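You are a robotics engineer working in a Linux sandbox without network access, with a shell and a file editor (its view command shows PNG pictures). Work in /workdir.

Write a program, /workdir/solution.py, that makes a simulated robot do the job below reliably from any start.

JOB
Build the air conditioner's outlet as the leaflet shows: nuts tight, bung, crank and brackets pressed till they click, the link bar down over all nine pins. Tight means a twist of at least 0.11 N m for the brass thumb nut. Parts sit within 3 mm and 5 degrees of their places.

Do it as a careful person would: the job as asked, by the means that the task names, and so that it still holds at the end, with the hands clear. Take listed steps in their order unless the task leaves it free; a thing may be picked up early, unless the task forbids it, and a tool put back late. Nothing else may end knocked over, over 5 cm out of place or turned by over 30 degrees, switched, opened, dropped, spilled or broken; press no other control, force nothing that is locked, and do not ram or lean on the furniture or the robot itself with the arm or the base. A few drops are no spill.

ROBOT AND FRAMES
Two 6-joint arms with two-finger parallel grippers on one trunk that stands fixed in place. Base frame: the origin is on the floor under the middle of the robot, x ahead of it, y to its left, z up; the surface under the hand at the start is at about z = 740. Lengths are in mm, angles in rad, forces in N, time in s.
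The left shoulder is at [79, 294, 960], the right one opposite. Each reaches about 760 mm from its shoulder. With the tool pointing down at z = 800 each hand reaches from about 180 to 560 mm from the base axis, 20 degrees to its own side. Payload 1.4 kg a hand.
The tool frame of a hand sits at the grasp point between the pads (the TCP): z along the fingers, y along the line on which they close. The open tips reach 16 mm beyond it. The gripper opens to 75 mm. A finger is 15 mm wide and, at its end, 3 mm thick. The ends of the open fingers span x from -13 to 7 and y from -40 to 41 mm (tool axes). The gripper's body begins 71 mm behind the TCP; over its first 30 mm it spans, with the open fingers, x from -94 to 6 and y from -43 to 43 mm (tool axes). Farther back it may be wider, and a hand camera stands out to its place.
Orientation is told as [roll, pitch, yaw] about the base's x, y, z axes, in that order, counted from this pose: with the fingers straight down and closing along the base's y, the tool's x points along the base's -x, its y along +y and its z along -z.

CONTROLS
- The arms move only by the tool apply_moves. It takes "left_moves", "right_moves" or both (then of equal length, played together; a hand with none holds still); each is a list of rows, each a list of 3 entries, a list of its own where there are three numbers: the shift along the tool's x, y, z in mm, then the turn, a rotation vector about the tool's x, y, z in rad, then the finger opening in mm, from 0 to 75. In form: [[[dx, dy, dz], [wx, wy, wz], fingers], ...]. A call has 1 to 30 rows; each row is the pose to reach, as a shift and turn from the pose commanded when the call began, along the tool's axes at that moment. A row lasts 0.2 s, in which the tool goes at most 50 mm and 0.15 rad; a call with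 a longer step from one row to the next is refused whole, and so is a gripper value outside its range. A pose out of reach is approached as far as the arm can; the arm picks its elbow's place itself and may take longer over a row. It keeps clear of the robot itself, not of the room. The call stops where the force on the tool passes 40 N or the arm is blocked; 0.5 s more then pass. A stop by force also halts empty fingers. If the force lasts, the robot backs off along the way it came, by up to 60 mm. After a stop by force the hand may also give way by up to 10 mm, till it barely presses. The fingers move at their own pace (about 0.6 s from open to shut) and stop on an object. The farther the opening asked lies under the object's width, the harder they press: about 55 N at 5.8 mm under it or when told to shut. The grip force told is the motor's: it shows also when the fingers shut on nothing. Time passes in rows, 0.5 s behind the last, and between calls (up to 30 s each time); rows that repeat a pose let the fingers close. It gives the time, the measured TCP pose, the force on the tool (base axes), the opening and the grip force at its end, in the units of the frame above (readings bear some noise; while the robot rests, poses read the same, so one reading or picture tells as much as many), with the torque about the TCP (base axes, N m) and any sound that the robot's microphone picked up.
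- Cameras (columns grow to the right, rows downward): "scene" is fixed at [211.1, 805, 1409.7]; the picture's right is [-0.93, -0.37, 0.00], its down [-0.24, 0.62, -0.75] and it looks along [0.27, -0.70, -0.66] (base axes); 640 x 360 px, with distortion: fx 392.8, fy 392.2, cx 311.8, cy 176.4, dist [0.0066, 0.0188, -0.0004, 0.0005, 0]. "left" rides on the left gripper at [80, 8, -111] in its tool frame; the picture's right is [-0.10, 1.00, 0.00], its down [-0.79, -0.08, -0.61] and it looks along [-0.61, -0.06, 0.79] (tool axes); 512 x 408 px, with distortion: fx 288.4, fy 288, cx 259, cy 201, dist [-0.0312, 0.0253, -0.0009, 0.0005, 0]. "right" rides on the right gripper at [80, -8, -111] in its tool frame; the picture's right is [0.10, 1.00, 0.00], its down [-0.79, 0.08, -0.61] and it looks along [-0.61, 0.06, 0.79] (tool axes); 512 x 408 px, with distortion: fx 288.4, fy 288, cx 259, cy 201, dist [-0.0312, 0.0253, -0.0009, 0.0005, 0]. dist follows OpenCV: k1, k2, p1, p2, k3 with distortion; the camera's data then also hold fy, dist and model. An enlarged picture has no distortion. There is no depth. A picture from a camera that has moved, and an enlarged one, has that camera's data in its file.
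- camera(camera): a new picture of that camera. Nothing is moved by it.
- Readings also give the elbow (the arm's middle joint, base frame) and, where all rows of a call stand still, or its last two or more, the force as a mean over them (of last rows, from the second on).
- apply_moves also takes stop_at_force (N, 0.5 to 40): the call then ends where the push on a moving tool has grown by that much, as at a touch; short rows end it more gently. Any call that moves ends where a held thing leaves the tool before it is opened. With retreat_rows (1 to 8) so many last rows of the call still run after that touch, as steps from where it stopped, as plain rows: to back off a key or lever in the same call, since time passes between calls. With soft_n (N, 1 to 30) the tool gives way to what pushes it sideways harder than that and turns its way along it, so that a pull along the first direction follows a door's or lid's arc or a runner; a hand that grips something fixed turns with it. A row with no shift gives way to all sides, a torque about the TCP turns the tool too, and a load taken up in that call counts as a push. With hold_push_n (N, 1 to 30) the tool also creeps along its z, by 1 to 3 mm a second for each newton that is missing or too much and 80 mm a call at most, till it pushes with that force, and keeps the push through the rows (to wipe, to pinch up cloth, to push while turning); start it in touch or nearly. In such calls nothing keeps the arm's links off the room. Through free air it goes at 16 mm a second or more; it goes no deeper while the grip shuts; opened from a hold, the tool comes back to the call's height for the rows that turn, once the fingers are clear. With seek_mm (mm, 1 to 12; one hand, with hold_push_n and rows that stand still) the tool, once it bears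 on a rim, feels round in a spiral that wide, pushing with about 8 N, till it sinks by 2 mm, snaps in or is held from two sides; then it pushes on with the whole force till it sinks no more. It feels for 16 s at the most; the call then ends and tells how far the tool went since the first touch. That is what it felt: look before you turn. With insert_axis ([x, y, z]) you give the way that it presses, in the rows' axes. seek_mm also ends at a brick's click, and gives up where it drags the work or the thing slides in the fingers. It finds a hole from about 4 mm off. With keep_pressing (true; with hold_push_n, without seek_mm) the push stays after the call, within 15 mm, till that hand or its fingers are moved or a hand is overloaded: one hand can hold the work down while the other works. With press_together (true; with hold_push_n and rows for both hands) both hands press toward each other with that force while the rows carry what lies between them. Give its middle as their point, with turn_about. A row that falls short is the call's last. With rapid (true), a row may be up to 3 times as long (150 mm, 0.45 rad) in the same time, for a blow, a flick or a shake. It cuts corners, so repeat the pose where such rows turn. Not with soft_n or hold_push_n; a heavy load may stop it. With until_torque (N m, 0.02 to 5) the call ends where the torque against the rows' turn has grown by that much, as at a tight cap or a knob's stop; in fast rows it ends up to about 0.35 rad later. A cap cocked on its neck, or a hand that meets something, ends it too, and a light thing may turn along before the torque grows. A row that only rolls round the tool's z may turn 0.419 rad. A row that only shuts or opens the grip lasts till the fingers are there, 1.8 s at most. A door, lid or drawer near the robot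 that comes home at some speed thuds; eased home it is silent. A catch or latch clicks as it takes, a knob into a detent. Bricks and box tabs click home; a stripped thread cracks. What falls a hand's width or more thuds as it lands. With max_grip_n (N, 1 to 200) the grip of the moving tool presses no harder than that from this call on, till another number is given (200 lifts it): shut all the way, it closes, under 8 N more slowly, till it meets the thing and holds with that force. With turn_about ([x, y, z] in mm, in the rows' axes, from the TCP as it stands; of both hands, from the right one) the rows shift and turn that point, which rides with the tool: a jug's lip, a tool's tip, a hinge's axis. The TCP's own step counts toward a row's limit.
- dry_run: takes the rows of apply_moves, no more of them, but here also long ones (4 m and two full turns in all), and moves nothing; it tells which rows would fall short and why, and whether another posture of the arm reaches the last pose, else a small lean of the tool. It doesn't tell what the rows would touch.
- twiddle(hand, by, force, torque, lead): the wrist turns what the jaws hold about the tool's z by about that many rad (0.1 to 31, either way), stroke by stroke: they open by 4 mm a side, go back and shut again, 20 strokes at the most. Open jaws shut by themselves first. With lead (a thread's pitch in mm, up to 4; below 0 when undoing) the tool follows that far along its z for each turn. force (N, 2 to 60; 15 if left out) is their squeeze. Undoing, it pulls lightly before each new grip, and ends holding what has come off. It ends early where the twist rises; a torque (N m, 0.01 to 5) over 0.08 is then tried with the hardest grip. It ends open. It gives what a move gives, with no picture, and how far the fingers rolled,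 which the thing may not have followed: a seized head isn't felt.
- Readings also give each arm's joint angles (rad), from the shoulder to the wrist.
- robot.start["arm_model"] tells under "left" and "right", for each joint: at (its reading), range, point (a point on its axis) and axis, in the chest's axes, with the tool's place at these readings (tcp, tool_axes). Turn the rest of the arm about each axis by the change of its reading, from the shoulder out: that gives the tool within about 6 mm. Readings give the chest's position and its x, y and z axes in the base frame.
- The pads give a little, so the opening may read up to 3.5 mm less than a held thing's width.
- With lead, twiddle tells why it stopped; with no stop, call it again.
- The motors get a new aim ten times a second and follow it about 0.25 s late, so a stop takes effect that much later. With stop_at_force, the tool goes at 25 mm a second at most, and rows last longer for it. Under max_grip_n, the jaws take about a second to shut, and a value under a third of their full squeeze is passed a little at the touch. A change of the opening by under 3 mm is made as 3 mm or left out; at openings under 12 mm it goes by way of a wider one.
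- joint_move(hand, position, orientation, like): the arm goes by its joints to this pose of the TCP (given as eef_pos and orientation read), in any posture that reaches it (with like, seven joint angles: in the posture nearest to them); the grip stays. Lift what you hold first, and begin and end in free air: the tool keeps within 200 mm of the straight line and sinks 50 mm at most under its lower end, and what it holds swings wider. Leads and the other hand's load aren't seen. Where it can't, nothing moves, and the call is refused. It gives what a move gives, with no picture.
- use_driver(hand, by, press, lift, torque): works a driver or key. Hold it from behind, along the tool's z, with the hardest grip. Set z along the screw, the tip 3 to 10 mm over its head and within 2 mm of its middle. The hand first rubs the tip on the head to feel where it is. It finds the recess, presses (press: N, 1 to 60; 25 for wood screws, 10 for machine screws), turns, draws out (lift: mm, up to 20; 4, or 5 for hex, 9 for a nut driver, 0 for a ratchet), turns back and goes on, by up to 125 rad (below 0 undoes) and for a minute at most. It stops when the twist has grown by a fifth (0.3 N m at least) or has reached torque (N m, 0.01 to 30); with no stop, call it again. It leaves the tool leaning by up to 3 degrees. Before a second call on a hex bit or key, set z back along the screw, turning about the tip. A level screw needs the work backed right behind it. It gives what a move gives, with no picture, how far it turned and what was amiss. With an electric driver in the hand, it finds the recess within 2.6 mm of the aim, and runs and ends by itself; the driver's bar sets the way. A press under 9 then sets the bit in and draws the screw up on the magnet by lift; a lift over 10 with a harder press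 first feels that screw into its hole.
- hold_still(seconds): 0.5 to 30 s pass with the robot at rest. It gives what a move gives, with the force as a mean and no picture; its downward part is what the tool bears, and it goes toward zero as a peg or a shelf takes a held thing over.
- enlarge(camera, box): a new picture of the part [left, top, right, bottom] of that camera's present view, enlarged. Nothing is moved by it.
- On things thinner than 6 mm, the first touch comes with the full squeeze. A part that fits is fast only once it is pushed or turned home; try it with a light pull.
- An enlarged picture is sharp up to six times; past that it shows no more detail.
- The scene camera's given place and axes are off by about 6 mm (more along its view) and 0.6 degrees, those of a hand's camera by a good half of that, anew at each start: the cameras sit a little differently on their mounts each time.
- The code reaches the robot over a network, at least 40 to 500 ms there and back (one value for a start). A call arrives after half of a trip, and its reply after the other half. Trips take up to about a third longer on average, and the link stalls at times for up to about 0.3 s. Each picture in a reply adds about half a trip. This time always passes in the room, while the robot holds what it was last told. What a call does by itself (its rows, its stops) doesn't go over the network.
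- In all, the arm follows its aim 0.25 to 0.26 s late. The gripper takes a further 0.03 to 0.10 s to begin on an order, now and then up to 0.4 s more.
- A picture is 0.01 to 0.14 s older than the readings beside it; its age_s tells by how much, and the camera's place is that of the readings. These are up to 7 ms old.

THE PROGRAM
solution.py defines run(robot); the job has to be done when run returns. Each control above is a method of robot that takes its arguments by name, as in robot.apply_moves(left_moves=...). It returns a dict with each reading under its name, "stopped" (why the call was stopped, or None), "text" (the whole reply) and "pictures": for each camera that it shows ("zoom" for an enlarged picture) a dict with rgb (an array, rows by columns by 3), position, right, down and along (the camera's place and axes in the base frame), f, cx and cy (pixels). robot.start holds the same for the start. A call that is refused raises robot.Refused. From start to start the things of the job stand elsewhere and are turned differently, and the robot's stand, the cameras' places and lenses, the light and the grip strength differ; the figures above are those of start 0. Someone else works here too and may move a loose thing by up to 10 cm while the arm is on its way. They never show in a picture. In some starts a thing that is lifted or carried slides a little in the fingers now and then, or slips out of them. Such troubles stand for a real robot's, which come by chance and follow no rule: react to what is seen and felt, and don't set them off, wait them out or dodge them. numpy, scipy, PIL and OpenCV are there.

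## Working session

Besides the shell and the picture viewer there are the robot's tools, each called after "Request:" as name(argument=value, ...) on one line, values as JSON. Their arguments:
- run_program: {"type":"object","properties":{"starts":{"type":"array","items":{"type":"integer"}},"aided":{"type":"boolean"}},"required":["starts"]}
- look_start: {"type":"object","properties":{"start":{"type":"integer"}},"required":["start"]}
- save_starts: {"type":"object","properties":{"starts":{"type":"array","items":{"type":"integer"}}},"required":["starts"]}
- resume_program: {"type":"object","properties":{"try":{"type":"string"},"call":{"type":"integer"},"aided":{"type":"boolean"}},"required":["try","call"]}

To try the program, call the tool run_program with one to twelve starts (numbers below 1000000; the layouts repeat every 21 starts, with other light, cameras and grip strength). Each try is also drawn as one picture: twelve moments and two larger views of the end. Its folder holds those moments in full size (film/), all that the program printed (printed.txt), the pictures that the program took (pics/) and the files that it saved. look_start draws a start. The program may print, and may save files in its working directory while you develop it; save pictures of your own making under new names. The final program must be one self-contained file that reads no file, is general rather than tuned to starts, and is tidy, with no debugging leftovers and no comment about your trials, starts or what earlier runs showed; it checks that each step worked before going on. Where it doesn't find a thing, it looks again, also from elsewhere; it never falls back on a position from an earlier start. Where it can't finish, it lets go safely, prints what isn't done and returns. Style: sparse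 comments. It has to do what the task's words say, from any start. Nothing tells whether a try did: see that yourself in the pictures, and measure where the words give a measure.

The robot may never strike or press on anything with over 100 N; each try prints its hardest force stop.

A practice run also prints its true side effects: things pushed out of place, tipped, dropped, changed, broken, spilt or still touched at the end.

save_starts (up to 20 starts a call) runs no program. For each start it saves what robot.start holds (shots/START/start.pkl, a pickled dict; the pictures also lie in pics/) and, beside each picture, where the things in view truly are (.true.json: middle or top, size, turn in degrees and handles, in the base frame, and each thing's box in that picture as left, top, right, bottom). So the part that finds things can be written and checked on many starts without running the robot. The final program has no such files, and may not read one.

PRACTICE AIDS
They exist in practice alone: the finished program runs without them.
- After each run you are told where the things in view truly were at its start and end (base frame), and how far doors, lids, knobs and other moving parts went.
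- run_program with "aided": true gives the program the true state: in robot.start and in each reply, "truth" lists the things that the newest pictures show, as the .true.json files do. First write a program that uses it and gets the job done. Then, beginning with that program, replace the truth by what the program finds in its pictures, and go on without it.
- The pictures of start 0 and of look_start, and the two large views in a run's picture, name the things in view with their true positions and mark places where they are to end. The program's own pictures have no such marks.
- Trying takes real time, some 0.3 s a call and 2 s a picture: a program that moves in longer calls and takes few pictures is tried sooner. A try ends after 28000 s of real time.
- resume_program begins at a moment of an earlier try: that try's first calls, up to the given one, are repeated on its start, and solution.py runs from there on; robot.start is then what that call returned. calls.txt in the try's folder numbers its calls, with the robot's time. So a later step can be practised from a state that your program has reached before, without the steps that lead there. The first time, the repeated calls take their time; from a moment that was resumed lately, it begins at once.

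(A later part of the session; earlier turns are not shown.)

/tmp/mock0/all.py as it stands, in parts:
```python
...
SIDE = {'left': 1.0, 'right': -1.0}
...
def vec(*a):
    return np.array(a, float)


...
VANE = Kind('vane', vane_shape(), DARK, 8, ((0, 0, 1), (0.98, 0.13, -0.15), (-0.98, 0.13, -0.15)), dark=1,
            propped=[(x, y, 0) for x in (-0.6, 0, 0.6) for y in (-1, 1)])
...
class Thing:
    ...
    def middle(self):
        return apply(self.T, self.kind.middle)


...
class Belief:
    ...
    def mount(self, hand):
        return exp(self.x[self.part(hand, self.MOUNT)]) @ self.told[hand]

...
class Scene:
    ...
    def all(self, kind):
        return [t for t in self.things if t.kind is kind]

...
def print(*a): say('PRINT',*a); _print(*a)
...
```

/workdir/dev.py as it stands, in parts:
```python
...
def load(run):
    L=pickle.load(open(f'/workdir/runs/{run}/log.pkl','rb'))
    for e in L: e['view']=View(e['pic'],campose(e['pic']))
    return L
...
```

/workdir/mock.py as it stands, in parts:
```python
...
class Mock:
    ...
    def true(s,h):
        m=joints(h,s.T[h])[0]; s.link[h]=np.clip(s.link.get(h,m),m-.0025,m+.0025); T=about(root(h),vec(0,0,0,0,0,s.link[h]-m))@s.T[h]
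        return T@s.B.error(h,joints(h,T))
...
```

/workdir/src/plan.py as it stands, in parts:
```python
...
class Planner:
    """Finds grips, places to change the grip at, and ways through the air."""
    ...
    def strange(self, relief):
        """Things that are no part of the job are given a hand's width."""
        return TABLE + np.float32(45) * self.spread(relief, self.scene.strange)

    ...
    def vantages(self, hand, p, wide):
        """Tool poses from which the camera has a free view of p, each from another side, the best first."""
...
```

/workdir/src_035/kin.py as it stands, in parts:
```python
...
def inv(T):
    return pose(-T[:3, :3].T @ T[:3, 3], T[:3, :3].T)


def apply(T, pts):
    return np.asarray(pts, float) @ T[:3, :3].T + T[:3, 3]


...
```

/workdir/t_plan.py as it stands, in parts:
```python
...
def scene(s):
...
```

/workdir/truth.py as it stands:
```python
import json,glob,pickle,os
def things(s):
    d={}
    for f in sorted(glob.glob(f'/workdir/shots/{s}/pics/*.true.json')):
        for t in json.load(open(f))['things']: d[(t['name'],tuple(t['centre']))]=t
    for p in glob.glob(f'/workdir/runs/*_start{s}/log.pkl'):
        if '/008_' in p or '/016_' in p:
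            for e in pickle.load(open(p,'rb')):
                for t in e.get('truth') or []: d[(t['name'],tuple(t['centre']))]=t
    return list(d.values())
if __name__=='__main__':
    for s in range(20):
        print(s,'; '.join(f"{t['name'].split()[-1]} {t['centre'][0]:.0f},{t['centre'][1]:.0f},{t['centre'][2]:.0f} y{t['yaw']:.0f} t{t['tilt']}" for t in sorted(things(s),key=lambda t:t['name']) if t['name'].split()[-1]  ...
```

```bash
cd /workdir; grep -n "thing\|FIT\|forget\|haul" runs/035_start96/out.txt | cut -c1-140 | head -70; sed -n 555,586p runs/035_start96/out.txt | cut -c1-150; cat t_plan.py | head -40; cat t_why.py
```

```text
28:  89 c51   thing base [542.5 125.7 739.8] y-89 t0 w0.94
29:  89 c51   thing louvre [401.  103.7 760.6] y87 t1 w0.92
30:  89 c51   thing link bar [327.7 108.3 758.7] y-93 t2 w0.91
31:  89 c51   thing rack [374.2 105.6 739.9] y87 t0 w0.94
32:  89 c51   thing vane block [402.  396.7 740.1] y0 t0 w0.87
33:  89 c51   thing parts block [ 404.6 -190.7  740.1] y0 t0 w0.82
34:  89 c51   thing leaflet [634.2 127.  746.2] y-91 t1 w0.93
35:  89 c51   thing vane [456.4 483.8 740. ] y49 t0 w1.44
36:  89 c51   thing vane [286.5 519.4 740. ] y-110 t0 w1.39
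37:  89 c51   thing vane [696.2 433.9 739.9] y156 t0 w1.36
38:  89 c51   thing vane [643.  457.3 740.3] y-16 t0 w1.35
39:  89 c51   thing vane [244.9 290.1 740.2] y-27 t0 w1.35
40:  89 c51   thing vane [234.8 145.9 740.2] y-157 t0 w1.34
41:  89 c51   thing vane [604.3 383.  740. ] y169 t0 w1.34
42:  89 c51   thing vane [361.2 418.6 745. ] y-89 t0 w1.32
43:  89 c51   thing bracket [ 271.4 -278.2  746.1] y111 t90 w1.51
44:  89 c51   thing motor [ 691.1 -245.8  739.4] y-77 t1 w1.41
45:  89 c51   thing bracket [ 247.3 -115.8  745.8] y-94 t90 w1.31
46:  89 c51   thing nut [ 547.1 -143.4  755. ] y-0 t0 w1.45
47:  89 c51   thing nut [ 356.7 -301.6  739.8] y0 t0 w1.39
48:  89 c51   thing crank [ 491.  -246.9  746.5] y136 t90 w1.40
49:  89 c51   thing bung [ 597.9 -270.8  739.9] y0 t0 w1.55
54:  89 c51  haul 32 ('left', '[554.5 176.1 762.2] y-89 t20', np.float64(22.000000000000004))
74: 149 c66   forget rack [374.2 105.6 739.9] y87 t0
75: 149 c66   forget link bar [327.7 108.3 758.8] y-93 t2
76: 149 c66   forget louvre [401.  103.7 760.6] y87 t1
98: 224 c108   thing base [515.9 128.  739.7] y-89 t0 w0.94
99: 224 c108   thing vane block [403.3 398.2 740.1] y-0 t0 w0.87
100: 224 c108   thing parts block [ 404.1 -189.4  740.1] y0 t0 w0.82
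101: 224 c108   thing leaflet [634.6 127.7 746.4] y-91 t1 w0.93
102: 224 c108   thing vane [456.4 483.8 740. ] y49 t0 w1.44
103: 224 c108   thing vane [286.5 519.4 740. ] y-110 t0 w1.39
104: 224 c108   thing vane [696.2 433.9 739.9] y156 t0 w1.36
105: 224 c108   thing vane [643.  457.3 740.3] y-16 t0 w1.35
106: 224 c108   thing vane [244.9 290.1 740.2] y-27 t0 w1.35
107: 224 c108   thing vane [234.8 145.9 740.2] y-157 t0 w1.34
108: 224 c108   thing vane [604.3 383.  740. ] y169 t0 w1.34
109: 224 c108   thing vane [361.2 418.6 745. ] y-89 t0 w1.32
110: 224 c108   thing bracket [ 271.4 -278.2  746.1] y111 t90 w1.51
111: 224 c108   thing motor [ 691.1 -245.8  739.4] y-77 t1 w1.41
112: 224 c108   thing bracket [ 247.3 -115.8  745.8] y-94 t90 w1.31
113: 224 c108   thing nut [ 547.1 -143.4  755. ] y-0 t0 w1.45
114: 224 c108   thing nut [ 356.7 -301.6  739.8] y0 t0 w1.39
115: 224 c108   thing crank [ 491.  -246.9  746.5] y136 t90 w1.40
116: 224 c108   thing bung [ 597.9 -270.8  739.9] y0 t0 w1.55
117: 224 c108   thing louvre [401.8 105.9 760.5] y87 t1 w0.95
118: 224 c108   thing link bar [328.1 114.8 759.5] y87 t6 w0.85
119: 224 c108   thing rack [374.6 107.5 740. ] y86 t0 w0.93
122: 224 c108 FIT bung [-20.   42.    5.6] cpu65
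190: 355 c173 FITTED bung base [518.  126.5 739.7] y-89 t0
191: 355 c173 FIT motor [158.   13.    3.9] cpu83
197: 373 c181   forget vane [696.2 433.9 739.9] y156 t0
230: 405 c205 FITTED motor base [514.6 128.1 739.7] y-89 t0
231: 405 c205 FIT nut [132.   13.   23.3] cpu89
373: 771 c376 FITTED nut base [512.7 125.  739.6] y-90 t0
374: 771 c376 FIT nut [184.   13.   23.3] cpu102
509:1108 c535 FITTED nut base [512.1 124.2 739.6] y-91 t0
510:1108 c535 FIT crank [158.   13.   25.6] cpu114
584:1211 c604 FITTED crank base [511.3 124.3 739.5] y-91 t0
585:1211 c604 FIT vane [-65.  13.   5.] cpu125
1189 c583      at [ 1.9 -4.2 35.1] [-0.  -0.  -0.3] F [-3.1 -2.1  0.3]
1193 c584       trim [-0.   0.8  0.7] 0.3
1193 c585     v193 see base 0.94/129 s7 [ 0.3  0.9  1.5  0.1 -0.2 -0. ] 
1193 c585     v193 held crank 0.98/50 s0 [ 0.2 -0.  -0.2  0.   0.  -0.1] 
1193 c585      at [-0.7  0.  12. ] [-0.2  0.2  0.3] F [5.9 2.5 0. ]
1193 c585    misfit [ 0.4 12. ]
1195 c587     v194 see base 0.92/113 s0 [-1.1 -0.3 -1.  -0.  -0.   0. ] 
1195 c587     v194 held crank 0.91/54 s0 [ 0.1 -0.  -0.2  0.  -0.  -0.1] 
1195 c587      at [-0.1  0.2  3.9] [-0.2  0.3  0.2] F [-0.4 -0.2  1.3]
1195 c587    misfit [1.  4.8]
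1198 c589     ! r F [2.7 2.2 4.4] M [0.01, 0.08, 0.0] z801.9 w 11.6
1199 c590     ! r F [-4.6 -3.1  6.8] M [0.04, -0.04, 0.01] z800.5 w 11.6
1200 c591     ! r F [ 3.7  1.9 13.1] M [0.0, 0.02, 0.01] z800.4 w 11.6
1201 c592     ! r F [-0.1 -0.5 14.3] M [0.08, -0.02, 0.02] z799.3 w 11.6
1202 c593     ! r F [-1.9 -1.2 18.7] M [0.06, -0.01, 0.0] z798.3 w 11.6
1202 c594     ! r F [-0.6 -2.1 21.5] M [0.08, -0.09, 0.04] z796.7 w 11.6
1203 c595     ! r F [-1.6 -1.7 25.9] M [0.14, -0.04, 0.07] z795.0 w 11.6
1204 c596     ! r F [ 2.9  1.2 27.2] M [-0.05, -0.02, -0.07] z792.6 w 11.6 heard: snap
1205 c597     ! r F [ 1.2  1.7 17.8] M [-0.11, 0.06, -0.13] z797.5 w 11.6
1206 c598     ! r F [-5.8 -3.5  4.9] M [-0.02, -0.22, 0.02] z799.2 w 11.6
1207 c599     ! r F [-6.  -3.4  4.6] M [-0.03, 0.0, 0.0] z800.0 w 11.6
1208 c600     ! r F [-7.4 -5.   2.7] M [-0.08, -0.09, -0.08] z800.4 w 11.6
1208 c600  placed F [-7.4 -5.   2.7]
1208 c600    release w 11.6
1211 c603     v195 see base 0.98/152 s0 [-0.5  0.5 -0.  -0.   0.   0.1] 
1211 c604     v196 see base 0.96/124 s2 [ 0.   0.1  0.4  0.1 -0.  -0.1] 
1211 c604     v196 see crank 0.96/79 s0 [-0.2  0.5  1.  -0.3 -0.1 -0.1] 
1211 c604  measure crank [157.3  13.1  26.4] [ 0.1 -0.3 -0.1] ray [-0.1 -6.2  7.8] base [511.3 124.3] -90.5
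1211 c604    misfit [0.7 0.8]
1211 c604 FITTED crank base [511.3 124.3 739.5] y-91 t0
1211 c604 FIT vane [-65.  13.   5.] cpu125
1211 c604 PRINT again: no camera gets near enough
from off import *
def scene(s):
    B=Belief(startof(runof(s))); S=Scene(B); K={k.name:k for k in KINDS}
    for n,T in pickle.load(open(f'v/scene{s}.pkl','rb')):
        if n in K: t=Thing(K[n],T); S.things.append(t); B.put(t,T,(1,)*6)
        else: setattr(S,n,T)
    FIX={3:(NUT,(507,-401,740),100),7:(NUT,(435,-279,740),200),19:(BUNG,(497,-248,744),0),10:(NUT,(242,-399,755),None),12:(NUT,(542,-150,755),None),6:(NUT,(391,-251,740),None)}
    if s in FIX:
        k,p,yaw=FIX[s]; t=min(S.all(k),key=lambda t:np.linalg.norm(t.T[:3,3]-p)); t.T=pose(p)@(k.rests[0] if yaw is None else rot_z(yaw*DEG)@k.rests[1])
    for t in S.things:
        if t.kind in SMALL and abs(t.T[2,2])>.98: t.T=shift(*t.T[:3,3])@rot_z(heading(t.T))@(np.eye(4) if t.T[2,2]>0 else rot_x(math.pi))
        if t.kind in SMALL:
            r=min(t.kind.rests,key=lambda r:np.linalg.norm(r[2,:3]-upright(t.kind,t.T)[2,:3])); t.T=upright(t.kind,t.T); d=t.T@inv(r); t.T=pose(d[:3,3])@rot_z(heading(d))@r
            low=apply(t.T,t.kind.shape.corners)[:,2].min(); fl=min((f for f,_ in S.floors(t.middle())),key=lambda f:abs(f-low)); t.T=raised(t.T,fl-low)
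        if t.kind in(BAR,LOUVRE): t.T=shift(*t.T[:2,3],758)@rot_z(heading(t.T))
    S.base=S.all(BASE)[0]; return S
def tilt(T): return math.acos(min(1,-T[2,2]))/DEG
def one(s):
    S=scene(s); P=Planner(S); P.grips=GR.get; out=[]; t0=time.time()
    def slide(far):
        plan=P.haul(far)
        if plan is None: return 'NOHAUL%d'%far
        with P.drawn_in(far): Ts=[(t,t.T) for t in S.things]
        for t,T in Ts: t.T=T
        return 'SLIDE(%d,%s,t%.0f,w%d)'%(far,plan[0][0],tilt(S.base.T@plan[1]),plan[2])
    far=P.late_shortfall(32)
    if far: out.append(slide(far+8))
    for kind,seats,entry in STEPS:
        for i,seat in enumerate(seats):
            goal=Site(seat,S.base,entry,0); L=S.loose(kind)
            if not L: out.append(kind.name+' NONE'); continue
            c=[P.leg(t,goal,detours=False) for t in L] if len(L)>1 else [None]
            t=min(zip(L,c),key=lambda tc:(tc[1].cost if tc[1] else 50)+gap(tc[0].T,P.world(goal))[0]/500-100*(tc[0].middle()[0]>S.base.T[0,3] and abs(apply(inv(S.base.T),tc[0].middle())[0])<205))[0]; txt=kind.name[:3]+':'
            for n in range(7):
                leg=P.leg(t,goal,seats[i+1:])
                if leg is None:
                    far=P.shortfall(t,goal)
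                    if far: txt+=slide(far+8)+' '; continue
                    plan=P.pull(t,P.shifts(t))
                    if plan is None: txt+='FAIL(@%s)'%t.T[:3,3].round(); break
from t_plan import *
K={k.name:k for k in KINDS}
def dump(f):
    x,things,bare,strange,outline,goal=pickle.load(open(f,'rb')); B=Belief(startof(runof(0))); B.x=x; S=Scene(B); S.bare,S.strange,S.outline=bare,strange,outline
    for n,T,seat,it in things:
        t=Thing(K[n],T); t.seat=seat; S.things.append(t)
        if it: thing=t
        if seat is None and (it or t.kind not in SMALL): B.put(t,T,(1,)*6)
    S.base=S.all(BASE)[0]; return S,thing,goal
def why(P,t,T):
    rel=P.relief(t); g=P.grips(t.kind); like=likenesses(t.kind); out=[]
    for hand in SIDE:
        if shoulder_distance(hand,T[:3,3])>800: continue
        Ts,cl,w=[],[],[]
        for Sm in like:
            c=g.clear(T@Sm); k=c<np.inf; Ts+=list(T@Sm@g.G[k]); cl+=list(c[k]); w+=list(g.width[k])
        Ts,cl,w=map(np.array,(Ts,cl,w))
        if not len(Ts): out.append('noclear'); continue
        e=P.reach(hand,Ts); r=np.minimum(rel.room(Ts,cl+4.5),rel.room(Ts,w)); a=P.allowed(hand,Ts,cl+14)
        out.append('%s r%.0f n%d reach%d room%d both%d allowed%d bestroom%.1f bestease%.2f'%(hand[0],shoulder_distance(hand,T[:3,3]),len(Ts),(e>.045).sum(),(r>0).sum(),((e>.045)&(r>0)).sum(),((e>.045)&(r>0)&a).sum(),r[e>.045].max(initial=-99),e[r>0].max(initial=-9)))
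    return ' | '.join(out)
def pic(P,t,T,name,half=150):
    rel=P.relief(t); h=np.clip((rel.height-TABLE)*4+40,0,255).astype(np.uint8); im=cv2.cvtColor(h,cv2.COLOR_GRAY2BGR); im[~P.spread(rel,P.scene.table())&(h==40)]=(60,0,0)
    for r in t.kind.shape.solids: cv2.polylines(im,[cv2.convexHull(np.int32((apply(T,np.vstack(r))[:,:2]-rel.low)[:,::-1]))],True,(0,0,255),1)
    for hd in SIDE: cv2.line(im,tuple(np.int32(root(hd)[:2]-rel.low)[::-1].tolist()),tuple(np.int32(T[:2,3]-rel.low)[::-1].tolist()),(0,120,0),1)
    i,j=np.int32(T[:2,3]-rel.low); im=np.pad(im,((200,200),(200,200),(0,0)))[200+i-half:200+i+half,200+j-half:200+j+half][::-1,::-1].copy(); cv2.putText(im,name,(2,12),0,.45,(0,255,255),1); return im
if __name__=='__main__':
    ims=[]
    for s,k,p in ((2,BRACKET,(773,-267)),(3,BRACKET,(764,-384)),(7,CRANK,(605,-376)),(10,NUT,(226,-405)),(11,CRANK,(319,-305)),(14,BRACKET,(642,80)),(17,NUT,(438,-233)),(19,BRACKET,(652,7))):
        S=scene(s); P=Planner(S); P.grips=GR.get; t=min(S.all(k),key=lambda t:np.linalg.norm(t.T[:2,3]-p)); T=upright(k,t.T); print(s,k.name,T[:3,3].round(),T[2,:3].round(1),why(P,t,T)); ims.append(pic(P,t,T,f'{s} {k.name}'))
    for f in ('20/nogrip54','29/nogrip260','26/nogrip891','37/nogrip728'):
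        S,t,g=dump(f'runs/024_start{f}.pkl'); P=Planner(S); P.grips=GR.get; T=upright(t.kind,t.T); print(f,t.kind.name,T[:3,3].round(),T[2,:3].round(1),why(P,t,T),'\n    goal',why(P,t,S.base.T@g)); ims.append(pic(P,t,T,f))
    cv2.imwrite('v/a.jpg',np.vstack([np.hstack(ims[i:i+4]) for i in range(0,12,4)]))
```

```bash
cd /workdir; cat off.py | head -30; cat > /tmp/t1.py <<'E'
import sys; sys.path.insert(0,'/workdir')
from t_plan import *
S=scene(12); P=Planner(S)
for t in S.all(VANE):
    print(t.middle().round(), [ (h,len(P.vantages(h,t.middle(),False)),len(P.vantages(h,t.middle(),True))) for h in SIDE])
for p in [(245,290,767),(235,146,767),(235,146,760),(230,140,767),(240,150,767),(696,434,767),(643,457,767)]:
    print(p,[ (h,len(P.vantages(h,vec(*p),False))) for h in SIDE])
print(S.strange.sum())
E
python /tmp/t1.py
```

```text
from dev import *
from truth import things
import time
def prep(run):
    L=load(run); told={}
    for e in L:
        h=e['hand']; v=e['view']; v.hand=h
        if h not in told: told[h]=inv(read_pose(h,e['read']))@campose(e['pic'])
        v.read=campose(e['pic'])@inv(told[h]); v.q=read_joints(h,e['read']); v.opening=e['read'][h+'_opening']
    return L
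def startof(run): return pickle.load(open('/workdir/shots/%s/start.pkl'%run.split('start')[1],'rb'))
def block_view(B,v):
    v.T=B.mount(v.hand); v.blocked=silhouette(gripper_solids(v.opening),v,np.eye(4),3)
def calibrated(run):
    L=prep(run); B=Belief(startof(run))
    for h in SIDE: B.match_fingers(h,[e['view'] for e in L if e['hand']==h and e['name'] in('g75','gz75','gz20')])
    tr=[t for t in L[0]['truth'] if t['name']=='air outlet base'][0]; base=Thing(BASE); B.put(base,pose(tr['centre'][:2]+[740])@rot_z(tr['yaw']*DEG),(1,1,.2,.05,.05,1))
    V=[e['view'] for e in L if e['name'] in('base','survey')]
    for v in V:
        block_view(B,v); B.move_to(v.hand,v.q); f=B.match(v,base)
        if f.amount>10 and f.score>.5: B.accept(v,f)
    for v in V: v.T=B.camera(v)
    return B,base,V,L
def mosaic(V,z=745,x0=150,x1=850,y0=-560,y1=640,k=1):
    ys,xs=np.meshgrid(np.arange(y1,y0,-1/k),np.arange(x1,x0,-1/k)); P=np.stack([xs,ys,0*xs+z],-1)
    best=np.zeros(xs.shape); im=np.zeros(xs.shape+(3,),np.uint8)
    for v in V:
        uv=v.project(P); r=v.T[:3,3]-P; w=(r[...,2]/np.linalg.norm(r,axis=2))*v.free(uv)*(apply(inv(v.T),P)[...,2]>30)
        m=w>best; im[m]=sample(v.raw,uv)[m]; best=np.maximum(best,w)
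    return im[:,:,::-1].copy()
[232. 145. 774.] [('left', 4, 4), ('right', 4, 4)]
[695. 426. 774.] [('left', 4, 4), ('right', 0, 0)]
[284. 517. 774.] [('left', 4, 4), ('right', 0, 0)]
[242. 281. 774.] [('left', 4, 4), ('right', 3, 4)]
[601. 377. 774.] [('left', 4, 4), ('right', 0, 0)]
[358. 416. 778.] [('left', 4, 4), ('right', 1, 1)]
[454. 475. 774.] [('left', 4, 4), ('right', 0, 0)]
[641. 446. 774.] [('left', 4, 4), ('right', 0, 0)]
(245, 290, 767) [('left', 4), ('right', 2)]
(235, 146, 767) [('left', 4), ('right', 4)]
(235, 146, 760) [('left', 4), ('right', 4)]
(230, 140, 767) [('left', 4), ('right', 4)]
(240, 150, 767) [('left', 4), ('right', 4)]
(696, 434, 767) [('left', 4), ('right', 0)]
(643, 457, 767) [('left', 4), ('right', 0)]
2751
```

```bash
cd /workdir; ls runs/035_start96 | grep -v '^v[0-9]' ; sed -n 191,200p runs/035_start96/out.txt | cut -c1-150; python - <<'E'
import json,glob
f=sorted(glob.glob('/workdir/shots/12/pics/*scene*.true.json'))
print(f)
for t in json.load(open(f[0])) if isinstance(json.load(open(f[0])),list) else json.load(open(f[0])).get('things',[]): print(t.get('name'),t.get('centre') or t.get('middle') or t.get('top'))
E
```

```text
calls.txt
film
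film.png
fits.pkl
out.txt
pics
printed.txt
solution.py
 355 c173 FIT motor [158.   13.    3.9] cpu83
 363 c175       trim [ 1.8  1.4 -0.8] 0.3
 369 c177       trim [-0.1 -0.1  1.4] 0.5
 369 c179     v71 see motor 0.92/149 s1 [ 0.2 -3.4 -1.2 -0.5  0.  -1.5] 
 369 c179   examine motor True [ 691.1 -248.8  738.9] y-78 t1 w0.00
 373 c180       trim [ 0.9 -0.4  0.2] 0.5
 373 c181   forget vane [696.2 433.9 739.9] y156 t0
 373 c182     v73 see motor 0.95/145 s2 [-0.7  0.6 -0.8  0.2  0.2  0.9] 
 373 c182  carry motor right w4.8 cost7.9 from [ 683.8 -246.6  778.8] y162 t40 to [528.7 -27.8 783.7] y151 t40 base
 378 c183       trim [-0.3 -0.2 -0.3] 0.1
['/workdir/shots/12/pics/000_scene.true.json']
air outlet base [539.0, 119.0, 759.0]
vane [242.0, 278.0, 774.0]
vane [231.0, 141.0, 774.0]
vane [357.0, 412.0, 778.0]
vane [600.0, 372.0, 774.0]
vane [454.0, 471.0, 774.0]
vane [283.0, 513.0, 774.0]
vane [641.0, 441.0, 774.0]
vane [695.0, 420.0, 774.0]
swing motor [686.0, -253.0, 755.0]
link bar [324.0, 102.0, 763.0]
louvre [397.0, 97.0, 763.0]
drain bung [592.0, -278.0, 749.0]
brass thumb nut [542.0, -150.0, 762.0]
brass thumb nut [350.0, -304.0, 747.0]
louvre bracket [248.0, -280.0, 746.0]
```

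```bash
cd /workdir; cat > /tmp/t1.py <<'E'
import sys; sys.path.insert(0,'/workdir')
from t_plan import *
S=scene(12); P=Planner(S)
M=S.belief.mount('left'); print(M.round(2))
for sp in [(15,0,70),(20,0,130),(60,0,200),(0,0,0),(0,0,200),(-20,0,200),(-40,0,300)]:
    l=apply(inv(M),sp); print(sp,l.round(),(l[:2]/l[2]*288+(259,201)).round())
for p in [(800,100,767),(850,0,767),(900,0,767),(800,-100,767),(780,0,767),(130,0,767),(160,0,767)]:
    print(p,[ (h,len(P.vantages(h,vec(*p),False))) for h in SIDE])
E
python /tmp/t1.py; cat src/kin.py | sed -n 1,177p | grep -n "def aimed" -A6; ls runs/035_start96/pics | head -5; ls runs/035_start96/pics | wc -l
```

```text
[[  -0.1    -0.79   -0.61   80.32]
 [   1.     -0.08   -0.06    8.41]
 [   0.     -0.61    0.79 -110.46]
 [   0.      0.      0.      1.  ]]
(15, 0, 70) [ -2. -58. 183.] [256. 109.]
(20, 0, 130) [ -2. -99. 228.] [256.  76.]
(60, 0, 200) [  -6. -173.  259.] [252.   8.]
(0, 0, 0) [ -0.  -4. 137.] [258. 193.]
(0, 0, 200) [  -0. -126.  295.] [259.  78.]
(-20, 0, 200) [   2. -110.  307.] [261.  98.]
(-40, 0, 300) [   4. -155.  399.] [262.  89.]
(800, 100, 767) [('left', 1), ('right', 0)]
(850, 0, 767) [('left', 0), ('right', 0)]
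(900, 0, 767) [('left', 0), ('right', 0)]
(800, -100, 767) [('left', 0), ('right', 2)]
(780, 0, 767) [('left', 1), ('right', 1)]
(130, 0, 767) [('left', 4), ('right', 4)]
(160, 0, 767) [('left', 4), ('right', 4)]
102:def aimed(p, yaw=0.0, pitch=0.0, roll=0.0):
103-    """A tool pose, in degrees from pointing straight down; pitch lowers the camera's side."""
104-    return pose(p) @ rot_z(yaw * DEG) @ rot_y(-pitch * DEG) @ rot_x(roll * DEG) @ DOWN
105-
106-
107-# ---------------------------------------------------------------- kinematics
108-
000_left.json
000_left.png
000_right.json
000_right.png
000_scene.json
398
```

```bash
cd /workdir; ./lg.sh 035_start93 'FIT louvre' 130 'misfit' | cut -c1-150; grep -n "LOUVRE\|BAR\b" src/parts.py
```

```text
2163 c1174 FIT louvre [ 0. -39. 26.9] cpu310
2177 c1179 v420 see base 0.99/100 s1 [ 0.2 1.1 0.5 0. -0.1 0.1] 
2177 c1179 v420 see louvre 1.00/107 s1 [-0.6 -0. -0.8 -0.1 0.1 0.2] 
2177 c1179 carry louvre left w42.0 cost4.0 from [357.3 66.1 773.3] y88 t10 to [470.7 116.2 779.6] y-90 t10 base
2182 c1181 v421 see louvre 1.00/88 s4 [ 0.4 1. 1.5 -0.2 0.3 -0.2] 
2184 c1183 v422 see louvre 1.00/87 s1 [-0.2 0.2 0.3 -0. 0.1 -0.1] 
2187 c1185 v423 see louvre 1.00/87 s2 [-0.7 0.3 -0.1 -0. 0.1 -0. ] 
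2200 c1193 v424 held louvre 1.00/67 s0 [-0. -0. -0.2 0.1 0.1 -0.1] 
2200 c1193 picked inhand [-0.9 0.1 -0.7 0.4 0.1 0.1]
2200 c1193 place w 40.7 58.8
2202 c1194 ! l F [ 0.7 -1.3 -0.6] M [-0.01, -0.03, 0.0] z874.5 w 0.0 stopped in row 5 (left hand): the held thing left the tool
2202 c1194 forget louvre [367.6 66.1 862. ] y102 t4
2204 c1195 PRINT again: the louvre has slipped out of the fingers
2204 c1195 search louvre
2207 c1197 v425 see base 0.95/116 s1 [-0.1 -0.1 0.4 0. -0.1 -0.1] 
2207 c1197 v425 see parts block 0.85/58 s5 [-0.4 2.9 -0.1 -0.1 -0. -0. ] 
2212 c1200 v426 see base 0.99/99 s1 [-0.3 -0.5 0. -0.1 0. -0. ] 
2212 c1200 v426 see parts block 0.87/85 s2 [-0.6 2.2 0.6 -0.2 0. -0. ] 
2212 c1200 v426 see louvre 0.95/77 s1 [ 0.8 0.3 -2.6 0.9 -0.1 0.2] 
2212 c1200 carry louvre left w42.0 cost4.6 from [403.4 22.2 767.8] y105 t2 to [470.6 114.6 781.2] y-90 t0 base
2216 c1202 v427 see louvre 1.00/88 s1 [0.7 0.1 0.3 0.3 0.1 0.2] 
2219 c1204 v428 see louvre 1.00/87 s0 [-0. -0.1 0. 0. 0. 0.1] 
2222 c1206 v429 see louvre 1.00/88 s1 [ 0.2 0.3 -0.2 -0. -0.2 0. ] 
2227 c1210 v430 held louvre 0.99/65 s0 [-0. 0.1 -0.2 0. -0.1 0.1] 
2227 c1210 picked inhand [-0.3 0.1 -0.3 0.1 -0. 0.3]
2227 c1210 place w 40.7 58.9
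2235 c1213 v431 see link bar 0.90/106 s3 [ 1.3 -1.6 -0.9 0.2 -0.1 -0.1] 
2235 c1213 v431 see base 0.74/19 s0 [ 0.2 0. 0.1 -0. -0. -0. ] 
2235 c1214 v432 see link bar 0.90/101 s1 [ 0.2 -0.2 -0.7 0.1 -0.2 0. ] 
2235 c1214 v432 see base 0.75/19 s0 [ 0.1 -0. 0.1 -0. -0. -0. ] 
2235 c1214 v432 held louvre 0.97/65 s0 [ 0.2 -0. -0.2 0.1 -0. 0. ] 
2235 c1214 at [-1.1 1.6 38.6] [ 0.3 -0.2 0. ] F [-1.6 -0.1 0.3]
2239 c1216 v433 see link bar 0.76/101 s1 [-0.2 0. -0.5 0.1 0.1 0. ] 
2239 c1216 v433 see base 0.85/20 s0 [ 0.1 -0.1 0.1 -0. -0. -0. ] 
2239 c1216 v433 held louvre 0.94/65 s0 [-0. 0. -0. 0. -0. 0.] 
2239 c1216 at [-0.1 0.7 15.3] [ 0.1 -0.3 0.1] F [1.5 0. 0.6]
2242 c1218 v434 see link bar 0.87/94 s1 [ 0.6 0.7 -1.2 0.6 -0.4 0.2] 
2242 c1218 v434 see base 0.80/23 s1 [-0.2 -0.5 0.2 -0.3 -0.1 -0.3] 
2242 c1218 v434 held louvre 0.94/66 s3 [ 0.2 0. -0.1 0. 0.8 -0. ] 
2242 c1218 at [ 0.1 -3. 7.2] [-1.7 -0. -0. ] F [ 0.2 -0.1 1.5]
2247 c1221 v435 see link bar 0.90/104 s1 [ 0.1 0.4 -0.4 0.2 -0.4 0.1] 
2247 c1221 v435 see base 0.79/19 s0 [ 0. -0.1 0.1 -0. -0. -0.1] 
2250 c1223 v436 see link bar 0.72/101 s0 [-0.2 -0.3 -0.1 0.1 -0. -0. ] 
2250 c1223 v436 see base 0.90/19 s0 [ 0.1 -0.1 0.1 -0. -0. -0. ] 
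2250 c1223 v436 held louvre 0.94/66 s3 [ 0.3 -0. -0.2 0. 0.8 -0. ] 
2250 c1223 at [-0.8 -0.2 15.8] [-0.8 -0.1 -0.1] F [ 0.5 0.4 -1. ]
2259 c1226 v437 see link bar 0.86/93 s1 [ 0.2 0.8 -1.2 0.6 -0.5 0.2] 
2259 c1226 v437 see base 0.93/48 s3 [-0.6 -0.6 0.9 -0.5 0.4 -0.3] 
2259 c1226 v437 held louvre 0.97/63 s2 [ 0.1 0.5 -2.2 -0.9 1.9 -0. ] 
2259 c1226 at [ 1.1 -2.9 8.6] [-2.7 0.7 -0. ] F [-3.8 1.1 1.8]
2264 c1229 v438 see link bar 0.91/108 s2 [-0.4 -0.9 -0.6 0.2 -0.2 0. ] 
2264 c1229 v438 see base 0.84/20 s0 [-0. -0. 0. -0. -0. -0.1] 
2267 c1231 v439 see link bar 0.87/99 s2 [ 0.6 1. -0.2 0.1 -0.3 0.1] 
2267 c1231 v439 see base 0.84/20 s1 [ 0.3 -0.1 0.2 -0. -0.1 0. ] 
2267 c1231 v439 held louvre 0.93/67 s4 [-1.6 -0.1 -0.1 -0. 0.9 -0. ] 
2267 c1231 at [-0.8 2.3 15.2] [-0.7 0.2 -0.1] F [ 2.5 -1.2 -0.4]
2269 c1233 v440 see link bar 0.76/97 s2 [-0.4 0.3 -0.8 0.1 -0.2 0.1] 
2269 c1233 v440 see base 0.92/21 s0 [-0.2 -0.1 -0. -0. 0. -0. ] 
2269 c1233 v440 held louvre 0.96/67 s1 [-0.4 -0. 0. -0. 0.4 -0. ] 
2269 c1233 at [ 0.3 0. 15.9] [-0.4 -0. -0.2] F [-2.8 1.8 -0.7]
2278 c1236 v441 see link bar 0.85/92 s1 [ 0.5 1. -1.1 0.6 -0.6 0.2] 
2278 c1236 v441 see base 0.89/21 s1 [-0.4 -0.2 0.3 -0.2 0. -0.2] 
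2278 c1236 v441 held louvre 0.97/65 s7 [-1.8 0.2 -0.2 -0.1 1. -0. ] 
2278 c1236 at [ 0.9 -1.2 8.2] [-1.7 -0.1 0. ] F [ 0. -0.7 1.2]
2283 c1239 v442 see link bar 0.88/99 s1 [ 0.1 -0. -0.6 0.2 -0.5 -0. ] 
2283 c1239 v442 see base 0.82/19 s0 [-0.1 -0. 0. -0. -0. -0.1] 
2285 c1241 v443 see link bar 0.79/99 s1 [-0.3 -0.3 -0.4 0.1 -0.2 0. ] 
2285 c1241 v443 see base 0.86/21 s0 [-0.1 -0.1 0. -0. 0. -0. ] 
2285 c1241 v443 held louvre 0.90/67 s2 [-0.5 -0. -0. 0. 0.7 0. ] 
2285 c1241 at [-0.2 0.5 16.5] [-0.6 -0. 0.2] F [-1.3 0.3 0. ]
2294 c1244 v444 see link bar 0.86/96 s1 [ 0.5 1.2 -1. 0.6 -0.5 0.3] 
2294 c1244 v444 see base 0.86/20 s1 [-0.3 -0.3 0.2 -0.2 -0. -0.2] 
2294 c1244 v444 held louvre 0.97/65 s8 [-2.2 0.1 -0.1 -0.1 1.2 0. ] 
2294 c1244 at [0.7 0.1 7. ] [-1.9 -0.2 0.1] F [0. 0.8 1.6]
2299 c1247 v445 see link bar 0.88/104 s1 [ 0.7 0.9 -0.2 0.1 -0.5 0.1] 
2299 c1247 v445 see base 0.82/19 s0 [ 0.1 -0.1 0.1 -0. -0. -0. ] 
2302 c1249 v446 see link bar 0.86/96 s2 [-0.5 0.3 -0.8 0.1 -0.3 0. ] 
2302 c1249 v446 see base 0.93/20 s1 [-0.3 0. -0. 0. 0. -0. ] 
2302 c1249 v446 held louvre 0.95/65 s3 [-0.9 -0. -0. 0. 0.8 0. ] 
2302 c1249 at [-0. 0.5 16.5] [-1.2 -0.1 -0. ] F [-0.5 0. 0.6]
2311 c1252 v447 see link bar 0.86/88 s1 [ 0.3 0.5 -1. 0.5 -0.6 0.1] 
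2311 c1252 v447 see base 0.83/19 s1 [-0.5 -0.3 0.3 -0.2 0.1 -0.1] 
2311 c1252 v447 held louvre 0.98/67 s8 [-1.9 0.1 -0.1 -0.1 1.2 -0. ] 
2311 c1252 at [0.8 0.2 7.2] [-1.6 -0.1 -0. ] F [0.4 1. 1.1]
2316 c1255 v448 see link bar 0.89/98 s0 [ 0.2 0.1 0. 0. -0.4 -0.2] 
2316 c1255 v448 see base 0.89/18 s0 [ 0.1 0.1 0.1 -0. -0. 0. ] 
2318 c1257 v449 see link bar 0.88/96 s2 [-0.1 -0.5 -0.8 0.1 -0.5 0.1] 
2318 c1257 v449 see base 0.84/19 s0 [-0.1 -0. -0. -0. 0. -0. ] 
2318 c1257 v449 held louvre 0.97/66 s4 [-0. 0. 0.1 0. 1. 0. ] 
2318 c1257 at [ 0.6 -0.4 16.3] [-0.9 -0.1 0.1] F [-3. 0.7 -0.4]
2327 c1260 v450 see link bar 0.86/89 s1 [ 0.2 0.7 -0.9 0.5 -0.7 0.3] 
2327 c1260 v450 see base 0.87/17 s1 [-0.5 -0.3 0.3 -0.2 0.1 -0.2] 
2327 c1260 v450 held louvre 0.94/70 s2 [ 0.4 -0. 0.1 0. 0.8 0. ] 
2327 c1260 at [ 0.9 -2.6 7.9] [-1.4 -0.2 0.2] F [0.7 0.1 2.4]
2332 c1263 v451 see link bar 0.89/101 s1 [-0.2 -0.1 -0.3 0.1 -0.4 0.1] 
2332 c1263 v451 see base 0.85/18 s0 [ 0.1 -0.1 0. -0. -0. -0. ] 
2335 c1265 v452 see link bar 0.86/97 s1 [ 0. 0.5 -0.3 0.1 -0.6 -0. ] 
2335 c1265 v452 see base 0.84/18 s0 [-0.1 -0. 0. -0. -0. -0. ] 
2335 c1265 v452 held louvre 0.97/67 s3 [ 0.2 -0. 0.1 0. 0.9 0. ] 
2335 c1265 at [-0.1 0.9 16.9] [-0.7 0.2 -0.1] F [-1.7 0.5 0.4]
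2343 c1268 v453 see link bar 0.85/89 s1 [-0.2 1. -0.9 0.5 -0.3 0.2] 
2343 c1268 v453 see base 0.96/43 s5 [-1. -0.7 1.1 -0.6 0.8 -0.4] 
2343 c1268 v453 held louvre 0.86/71 s3 [ 0.1 0. 0. -0.1 0.9 -0.1] 
2343 c1268 at [ 1.3 -2.1 6.4] [-1.4 0.1 0.3] F [0. 0.3 1.6]
2346 c1270 v454 see link bar 0.85/85 s1 [ 0.3 0.9 -0.9 0.5 -0.3 0.2] 
2346 c1270 v454 see base 0.96/44 s5 [-1.1 -0.7 1.1 -0.6 0.7 -0.4] 
2346 c1270 v454 held louvre 0.81/70 s4 [-0.9 0. 0. -0.1 0.9 -0. ] 
2346 c1270 at [ 1.4 -1.4 3.7] [-1.5 0.1 0.3] F [-2.6 0.8 0.6]
2348 c1271 placed F [-0.1 0.1 1.1]
2348 c1271 release w 40.7
2352 c1274 v455 see link bar 0.89/97 s1 [-0.1 0.6 -0.5 0.1 -0.4 0. ] 
2352 c1274 v455 see base 0.92/19 s0 [-0.2 -0.1 0.1 -0. -0. -0.1] 
2352 c1275 v456 see link bar 0.89/95 s1 [ 0.1 0.2 -0.4 0.1 -0.4 0.1] 
2352 c1275 v456 see base 0.92/19 s0 [-0. -0.1 0. -0. -0. -0.1] 
2352 c1275 v456 see louvre 0.70/90 s6 [ 3.6 0.1 0.9 -0.4 -0.2 -0.1] 
2352 c1275 measure louvre [ -0. -35.5 27.8] [ 0.2 -0.4 -0.1] ray [5.3 0.2 8.5] base [512. 115.6] -89.8
2352 c1275 FITTED louvre base [512. 115.6 739.3] y-90 t0
2352 c1276 v457 see link bar 0.87/95 s1 [ 0.1 0.2 -0.4 0.1 -0.4 0.1] 
2352 c1276 v457 see base 0.97/62 s4 [-0.6 -0.4 0.7 -0.1 0. -0.1] 
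2352 c1277 v458 see base 0.96/62 s1 [-0.1 -0.3 0.3 -0. -0. -0. ] 
2352 c1277 v458 see link bar 0.88/94 s1 [ 0.8 0.7 -1.3 0.2 -0.7 0.1] 
2352 c1277 measure link bar [-14.8 31.6 60.9] [1. 0.3 0.2] ray [ 6.3 -3.7 6.8] base [511.5 115.8] -89.8
2359 c1279 scales [-0.2 -0.3 -0.1 -0.3 0.2 0.2]
2359 c1279 END cpu328
150:BAR = Kind('link bar', bar_shape(), BLUE, **LONG)
151:LOUVRE = Kind('louvre', louvre_shape(), PALE, turn=180, **LONG)
163:KINDS = SMALL + (BASE, LEAFLET, RACK, VANE_BLOCK, PARTS_BLOCK, BAR, LOUVRE)
188:         (BAR, [shift(-13.5, RAIL_Y + 17, 60.8)], 11.2),
190:         (LOUVRE, [shift(0, SOCKETS[0][1], 26.9)], 12.8))
```

```bash
cd /workdir; sed -n 60,192p src/parts.py; ls runs/035_start93/film | tail -4
```

```text
def nut_shape():
    return Shape([rod(6.3, 0, 4.75), turned([(9.92, 4.75), (9.92, 13.05), (9.2, 14)])], [level(circle(2.8, 16), 14)], step=1)


def bar_shape():
    blocks = [block(x - 11.7, x + 11.7, -6.9, 6.9, 4.9, 10.6) for x in (-111.5, -31.5, 48.5)]
    return Shape([block(-180, 180, -7, 7, 0, 4.9, 3.5)] + blocks,
                 [level(circle(2.93, 16, (x, 0)), 4.9) for x in BAR_HOLES])


def louvre_shape():
    y = np.linspace(1, -1, 9)
    section = np.vstack([np.column_stack([21 * y, 1.1 + 7.5 * (1 - y * y)]), [[-21, 0], [21, 0]]])
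    return Shape([moved(ACROSS, slab(section, -186, 186)), block(186, 203, -5, 5, 0, 6), block(-203, -186, -5, 5, 0, 6)])


def rack_shape():
    return Shape([block(-150, 150, -62, 62, 0, 7.5)] + [block(x - 2.5, x + 2.5, -60, 60, 7.5, 18) for x in (-120, 120)],
                 step=4)


def vane_block_shape():
    return Shape([block(-150, 150, -45, 45, 0, 15)], [level(circle(4.4, 16, p), 15) for p in VANE_NESTS], step=3)


def parts_block_shape():
    holes = [circle(5.5, 16, (-115, 25)), circle(14.8, 24, MOTOR_HOLE)]
    holes += [oblong(104.5, 125.5, y - 4.5, y + 4.5) for y in (-25, 25)]
    return Shape([block(-150, 150, -52, 52, 0, 15, 2.5), rod(2.4, 15, 25, (-115, -25))],
                 [level(h, 15) for h in holes], step=3, well=level(holes[1], 15))


def finger_solids(opening):
    """Each finger as tip, middle and root, in the tool's axes."""
    solids = []
    for side in (1, -1):
        def ring(z, x0, x1, y0, y1):
            return level(oblong(x0, x1, *sorted(side * (opening / 2 + 0.14 + y) for y in (y0, y1))), z)
        knee, middle = ring(-11.4, -26.2, 6.8, 0, 7.5), ring(-33, -49.1, 7.3, 2.6, 16)
        solids += [[knee, ring(15, -6.3, 7, 0, 2.7), ring(16, -3.1, 5.6, 0, 2.4)], [middle, knee],
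                   [ring(-54, -84, 7.5, 4, 25), middle]]
    return solids


def gripper_solids(opening):
    reach = max(opening / 2 + 28, 44)
    return finger_solids(opening) + [block(-96, 8, -reach, reach, -72, -52), block(-96, 8, -46, 46, -92, -72)]


def leaflet_shape():
    return Shape([moved(rot_x(-29 * DEG), block(-210, 210, 0, 1, 0, 297))], step=8)


BEAM = Shape([block(-80, 165, y, y + 43, 793, 853) for y in range(-430, 430, 43)], step=500)
MAT, DARK, PALE, WOOD, BRASS, ORANGE, RED, BLUE = range(1, 9)


class Kind:
    """A sort of thing. ups are the directions in it that can point up when it is at rest, propped those that
    can while it leans on something, turn is the angle after which it looks the same (0: round), and blur and
    scale_blur tell how far one picture's fit may be off (mm and degrees; share of the distance)."""

    def __init__(self, name, shape, colour, count=1, ups=((0, 0, 1),), turn=360, dark=0, propped=(),
                 blur=(0.1, 0.1, 0.1, 0.7, 0.7, 0.5), scale_blur=0.006):
        self.name, self.shape, self.colour, self.count, self.turn = name, shape, colour, count, turn
        self.blur, self.scale_blur, self.dark = vec(*blur), scale_blur, dark
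        self.low, self.high = shape.corners.min(0), shape.corners.max(0)
        self.middle, self.radius = (self.low + self.high) / 2, np.linalg.norm(self.high - self.low) / 2
        self.rests = [self.rest(up) for up in ups]
        self.leanings = [self.set_down(turn(a * DEG) @ pose(R=rest[:3, :3]))
                         for rest in self.rests for turn in (rot_x, rot_y) for a in (-25, 25)]
        self.leanings += [self.rest(up) for up in propped]

    def rest(self, up):
        return self.set_down(pose(R=Rotation.align_vectors([UP], [unit(vec(*up))])[0].as_matrix()))

    def set_down(self, R):
        """The pose with that turn in which it rests over the origin."""
        return shift(*-apply(R, self.middle)[:2], -apply(R, self.shape.corners)[:, 2].min()) @ R


LARGE = dict(blur=(0.12, 0.12, 0.12, 0.06, 0.06, 0.03), scale_blur=0.001)
LONG = dict(blur=(0.1, 0.1, 0.1, 0.15, 0.15, 0.03), scale_blur=0.001)
ROUGH = dict(blur=(0.5, 0.5, 0.5, 0.2, 0.2, 0.2))
ANY_WAY = ((0, 0, 1), (1, 0, 0), (0, 0, -1))
BASE = Kind('base', base_shape(), PALE, **LARGE)
LEAFLET = Kind('leaflet', leaflet_shape(), PALE, blur=(3, 3, 3, 1, 1, 1), scale_blur=0.02)
RACK = Kind('rack', rack_shape(), WOOD, turn=180, **ROUGH)
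VANE_BLOCK = Kind('vane block', vane_block_shape(), WOOD, turn=180, blur=(0.2, 0.2, 0.2, 0.1, 0.1, 0.1), scale_blur=0.003)
PARTS_BLOCK = Kind('parts block', parts_block_shape(), WOOD, **ROUGH)
BAR = Kind('link bar', bar_shape(), BLUE, **LONG)
LOUVRE = Kind('louvre', louvre_shape(), PALE, turn=180, **LONG)
BUNG = Kind('bung', bung_shape(), RED, ups=ANY_WAY + ((0.88, 0, 0.48),), turn=0)
MOTOR = Kind('motor', motor_shape(), PALE)
NUT = Kind('nut', nut_shape(), BRASS, 2, ANY_WAY + ((0.8, 0, 0.6),), turn=0)
CRANK = Kind('crank', crank_shape(), ORANGE,
             ups=[(0, 0, 1)] + [(math.sin(a * DEG), math.cos(a * DEG), 0) for a in (96, -96, 60, -60, 30, -30, 0)] +
             [(0, -0.89, 0.46), (0, 0.42, -0.89)])
VANE = Kind('vane', vane_shape(), DARK, 8, ((0, 0, 1), (0.98, 0.13, -0.15), (-0.98, 0.13, -0.15)), dark=1,
            propped=[(x, y, 0) for x in (-0.6, 0, 0.6) for y in (-1, 1)])
BRACKET = Kind('bracket', bracket_shape(), PALE, 2, ANY_WAY + ((0, 1, 0),), turn=180)
SMALL = (BUNG, NUT, CRANK, BRACKET, MOTOR, VANE)
CLICKING = (BUNG, CRANK, BRACKET)
KINDS = SMALL + (BASE, LEAFLET, RACK, VANE_BLOCK, PARTS_BLOCK, BAR, LOUVRE)
BOARDS = {BASE: 4.2, RACK: 7.5, VANE_BLOCK: 15.0, PARTS_BLOCK: 15.0}
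# Places in a board at which parts rest at another height: x, y, radius and that height.
HOLLOWS = {BASE: [(x, RAIL_Y, 12, RAIL_TOP) for x in VANE_X] + [(x, RAIL_Y, 6, 28.3) for x in STUD_X] +
                 [(MOTOR_X, RAIL_Y, 12, 28.0), (*DRAIN, 5, 9.5)] + [(x, y, 10, 7.5) for x, y in SOCKETS],
           VANE_BLOCK: [(x, y, 6, 5.0) for x, y in VANE_NESTS],
           PARTS_BLOCK: [(-115, 25, 7, 7.5), (*MOTOR_HOLE, 15, 4.0), (115, 25, 10, 4.7), (115, -25, 10, 4.7)]}


class Thing:
    def __init__(self, kind, T=None, seat=None):
        self.kind, self.T, self.seat, self.worth = kind, T, seat, 0.0
        self.held = self.lodged = self.fast = False

    def middle(self):
        return apply(self.T, self.kind.middle)


# The leaflet's steps: the part, its places on the base, and how far it goes in from the first touch.
STEPS = ((BUNG, [shift(*DRAIN, 5.6)], 7.5),
         (MOTOR, [shift(MOTOR_X, RAIL_Y, 3.9)], 15.8),
         (NUT, [shift(x, RAIL_Y, 23.3) for x in STUD_X], 14.6),
         (CRANK, [shift(MOTOR_X, RAIL_Y, 25.6)], 9.3),
         (VANE, [shift(x, RAIL_Y, 5) for x in VANE_X[3::-1]], 10.0),
         (VANE, [shift(x, RAIL_Y, 5) for x in VANE_X[:3:-1]], 10.0),
         (BAR, [shift(-13.5, RAIL_Y + 17, 60.8)], 11.2),
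         (BRACKET, [shift(x, y, 4.7) for x, y in SOCKETS], 10.3),
         (LOUVRE, [shift(0, SOCKETS[0][1], 26.9)], 12.8))
Task = collections.namedtuple('Task', 'kind seat entry')
TASKS = [Task(kind, seat, entry) for kind, seats, entry in STEPS for seat in seats]
08_1320s.png
09_1628s.png
10_2005s.png
11_2359s.png
```

```bash
cd /workdir; for s in 84 85 88 90 91 92 93 94 95 97 107; do echo $s $(grep "measure louvre" runs/035_start$s/out.txt | cut -c1-100); done; cat mont.py; python - <<'E'
import glob,re
for s in (93,94):
    f=sorted([p for p in glob.glob(f'/workdir/runs/035_start{s}/pics/*.png')],key=lambda p:int(re.findall(r'/(\d+)_',p)[0]))
    print(f[-4:])
E
```

```text
84 2264 c1091 measure louvre [ -0. -38.9 30.1] [ -0.2 0.1 180. ] ray [-6.3 -0. 7.8] base [514.6
85 1902 c1036 measure louvre [ 0. -39.2 29.8] [ -0.2 0.2 -180. ] ray [-6.1 -0. 7.9] base [475
88 2648 c1266 measure louvre [ 0. -39.4 29.3] [0.1 0.2 0. ] ray [-8.5 -0. 5.2] base [509.3 -71.2]
90 2006 c1113 measure louvre [ -0. -38.9 29.8] [ -0.2 -0.1 -180. ] ray [-6.4 -0. 7.7] base [499
91 2668 c1234 measure louvre [ 0. -39.1 29.8] [ -0.2 -0.2 179.9] ray [ 5.7 -0.1 8.2] base [534.
92 2015 c1150 measure louvre [ -0. -39.1 29.8] [ -0.2 -0.1 179.9] ray [5.6 0. 8.3] base [472.3 36
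93 2352 c1275 measure louvre [ -0. -35.5 27.8] [ 0.2 -0.4 -0.1] ray [5.3 0.2 8.5] base [512. 115.6]
94 1988 c1012 measure louvre [ -0. -39. 29.8] [ -0.2 -0.2 180. ] ray [ 5.7 -0. 8.2] base [465.9
95 1983 c1074 measure louvre [ -0. -39.7 30.3] [ -0.2 -0. -179.9] ray [-5.9 -0.1 8.1] base [468
97 1973 c996 measure louvre [ 0. -39.2 30.1] [ -0.1 -0. -180. ] ray [-6.4 -0. 7.7] base [501.
107 2405 c1342 measure louvre [ -0. -38.9 29. ] [ 0. -0.2 179.8] ray [ 8.8 -0.2 4.7] base [626.1
import sys, numpy as np, cv2
def mont(ims, cols, out, scale=1.0):
    ims=[cv2.imread(i) if isinstance(i,str) else i for i in ims]
    if scale!=1: ims=[cv2.resize(i,None,fx=scale,fy=scale,interpolation=cv2.INTER_AREA if scale<1 else cv2.INTER_CUBIC) for i in ims]
    h=max(i.shape[0] for i in ims); w=max(i.shape[1] for i in ims)
    rows=(len(ims)+cols-1)//cols
    M=np.zeros((rows*h,cols*w,3),np.uint8)
    for k,i in enumerate(ims):
        M[(k//cols)*h:(k//cols)*h+i.shape[0],(k%cols)*w:(k%cols)*w+i.shape[1]]=i
    cv2.imwrite(out,M)
if __name__=='__main__':
    mont(sys.argv[4:],int(sys.argv[2]),sys.argv[1],float(sys.argv[3]))
['/workdir/runs/035_start93/pics/086_zoom.png', '/workdir/runs/035_start93/pics/792_left.png', '/workdir/runs/035_start93/pics/045_right.png', '/workdir/runs/035_start93/pics/1166_zoom.png']
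['/workdir/runs/035_start94/pics/831_left.png', '/workdir/runs/035_start94/pics/723_zoom.png', '/workdir/runs/035_start94/pics/1015_right.png', '/workdir/runs/035_start94/pics/640_zoom.png']
```

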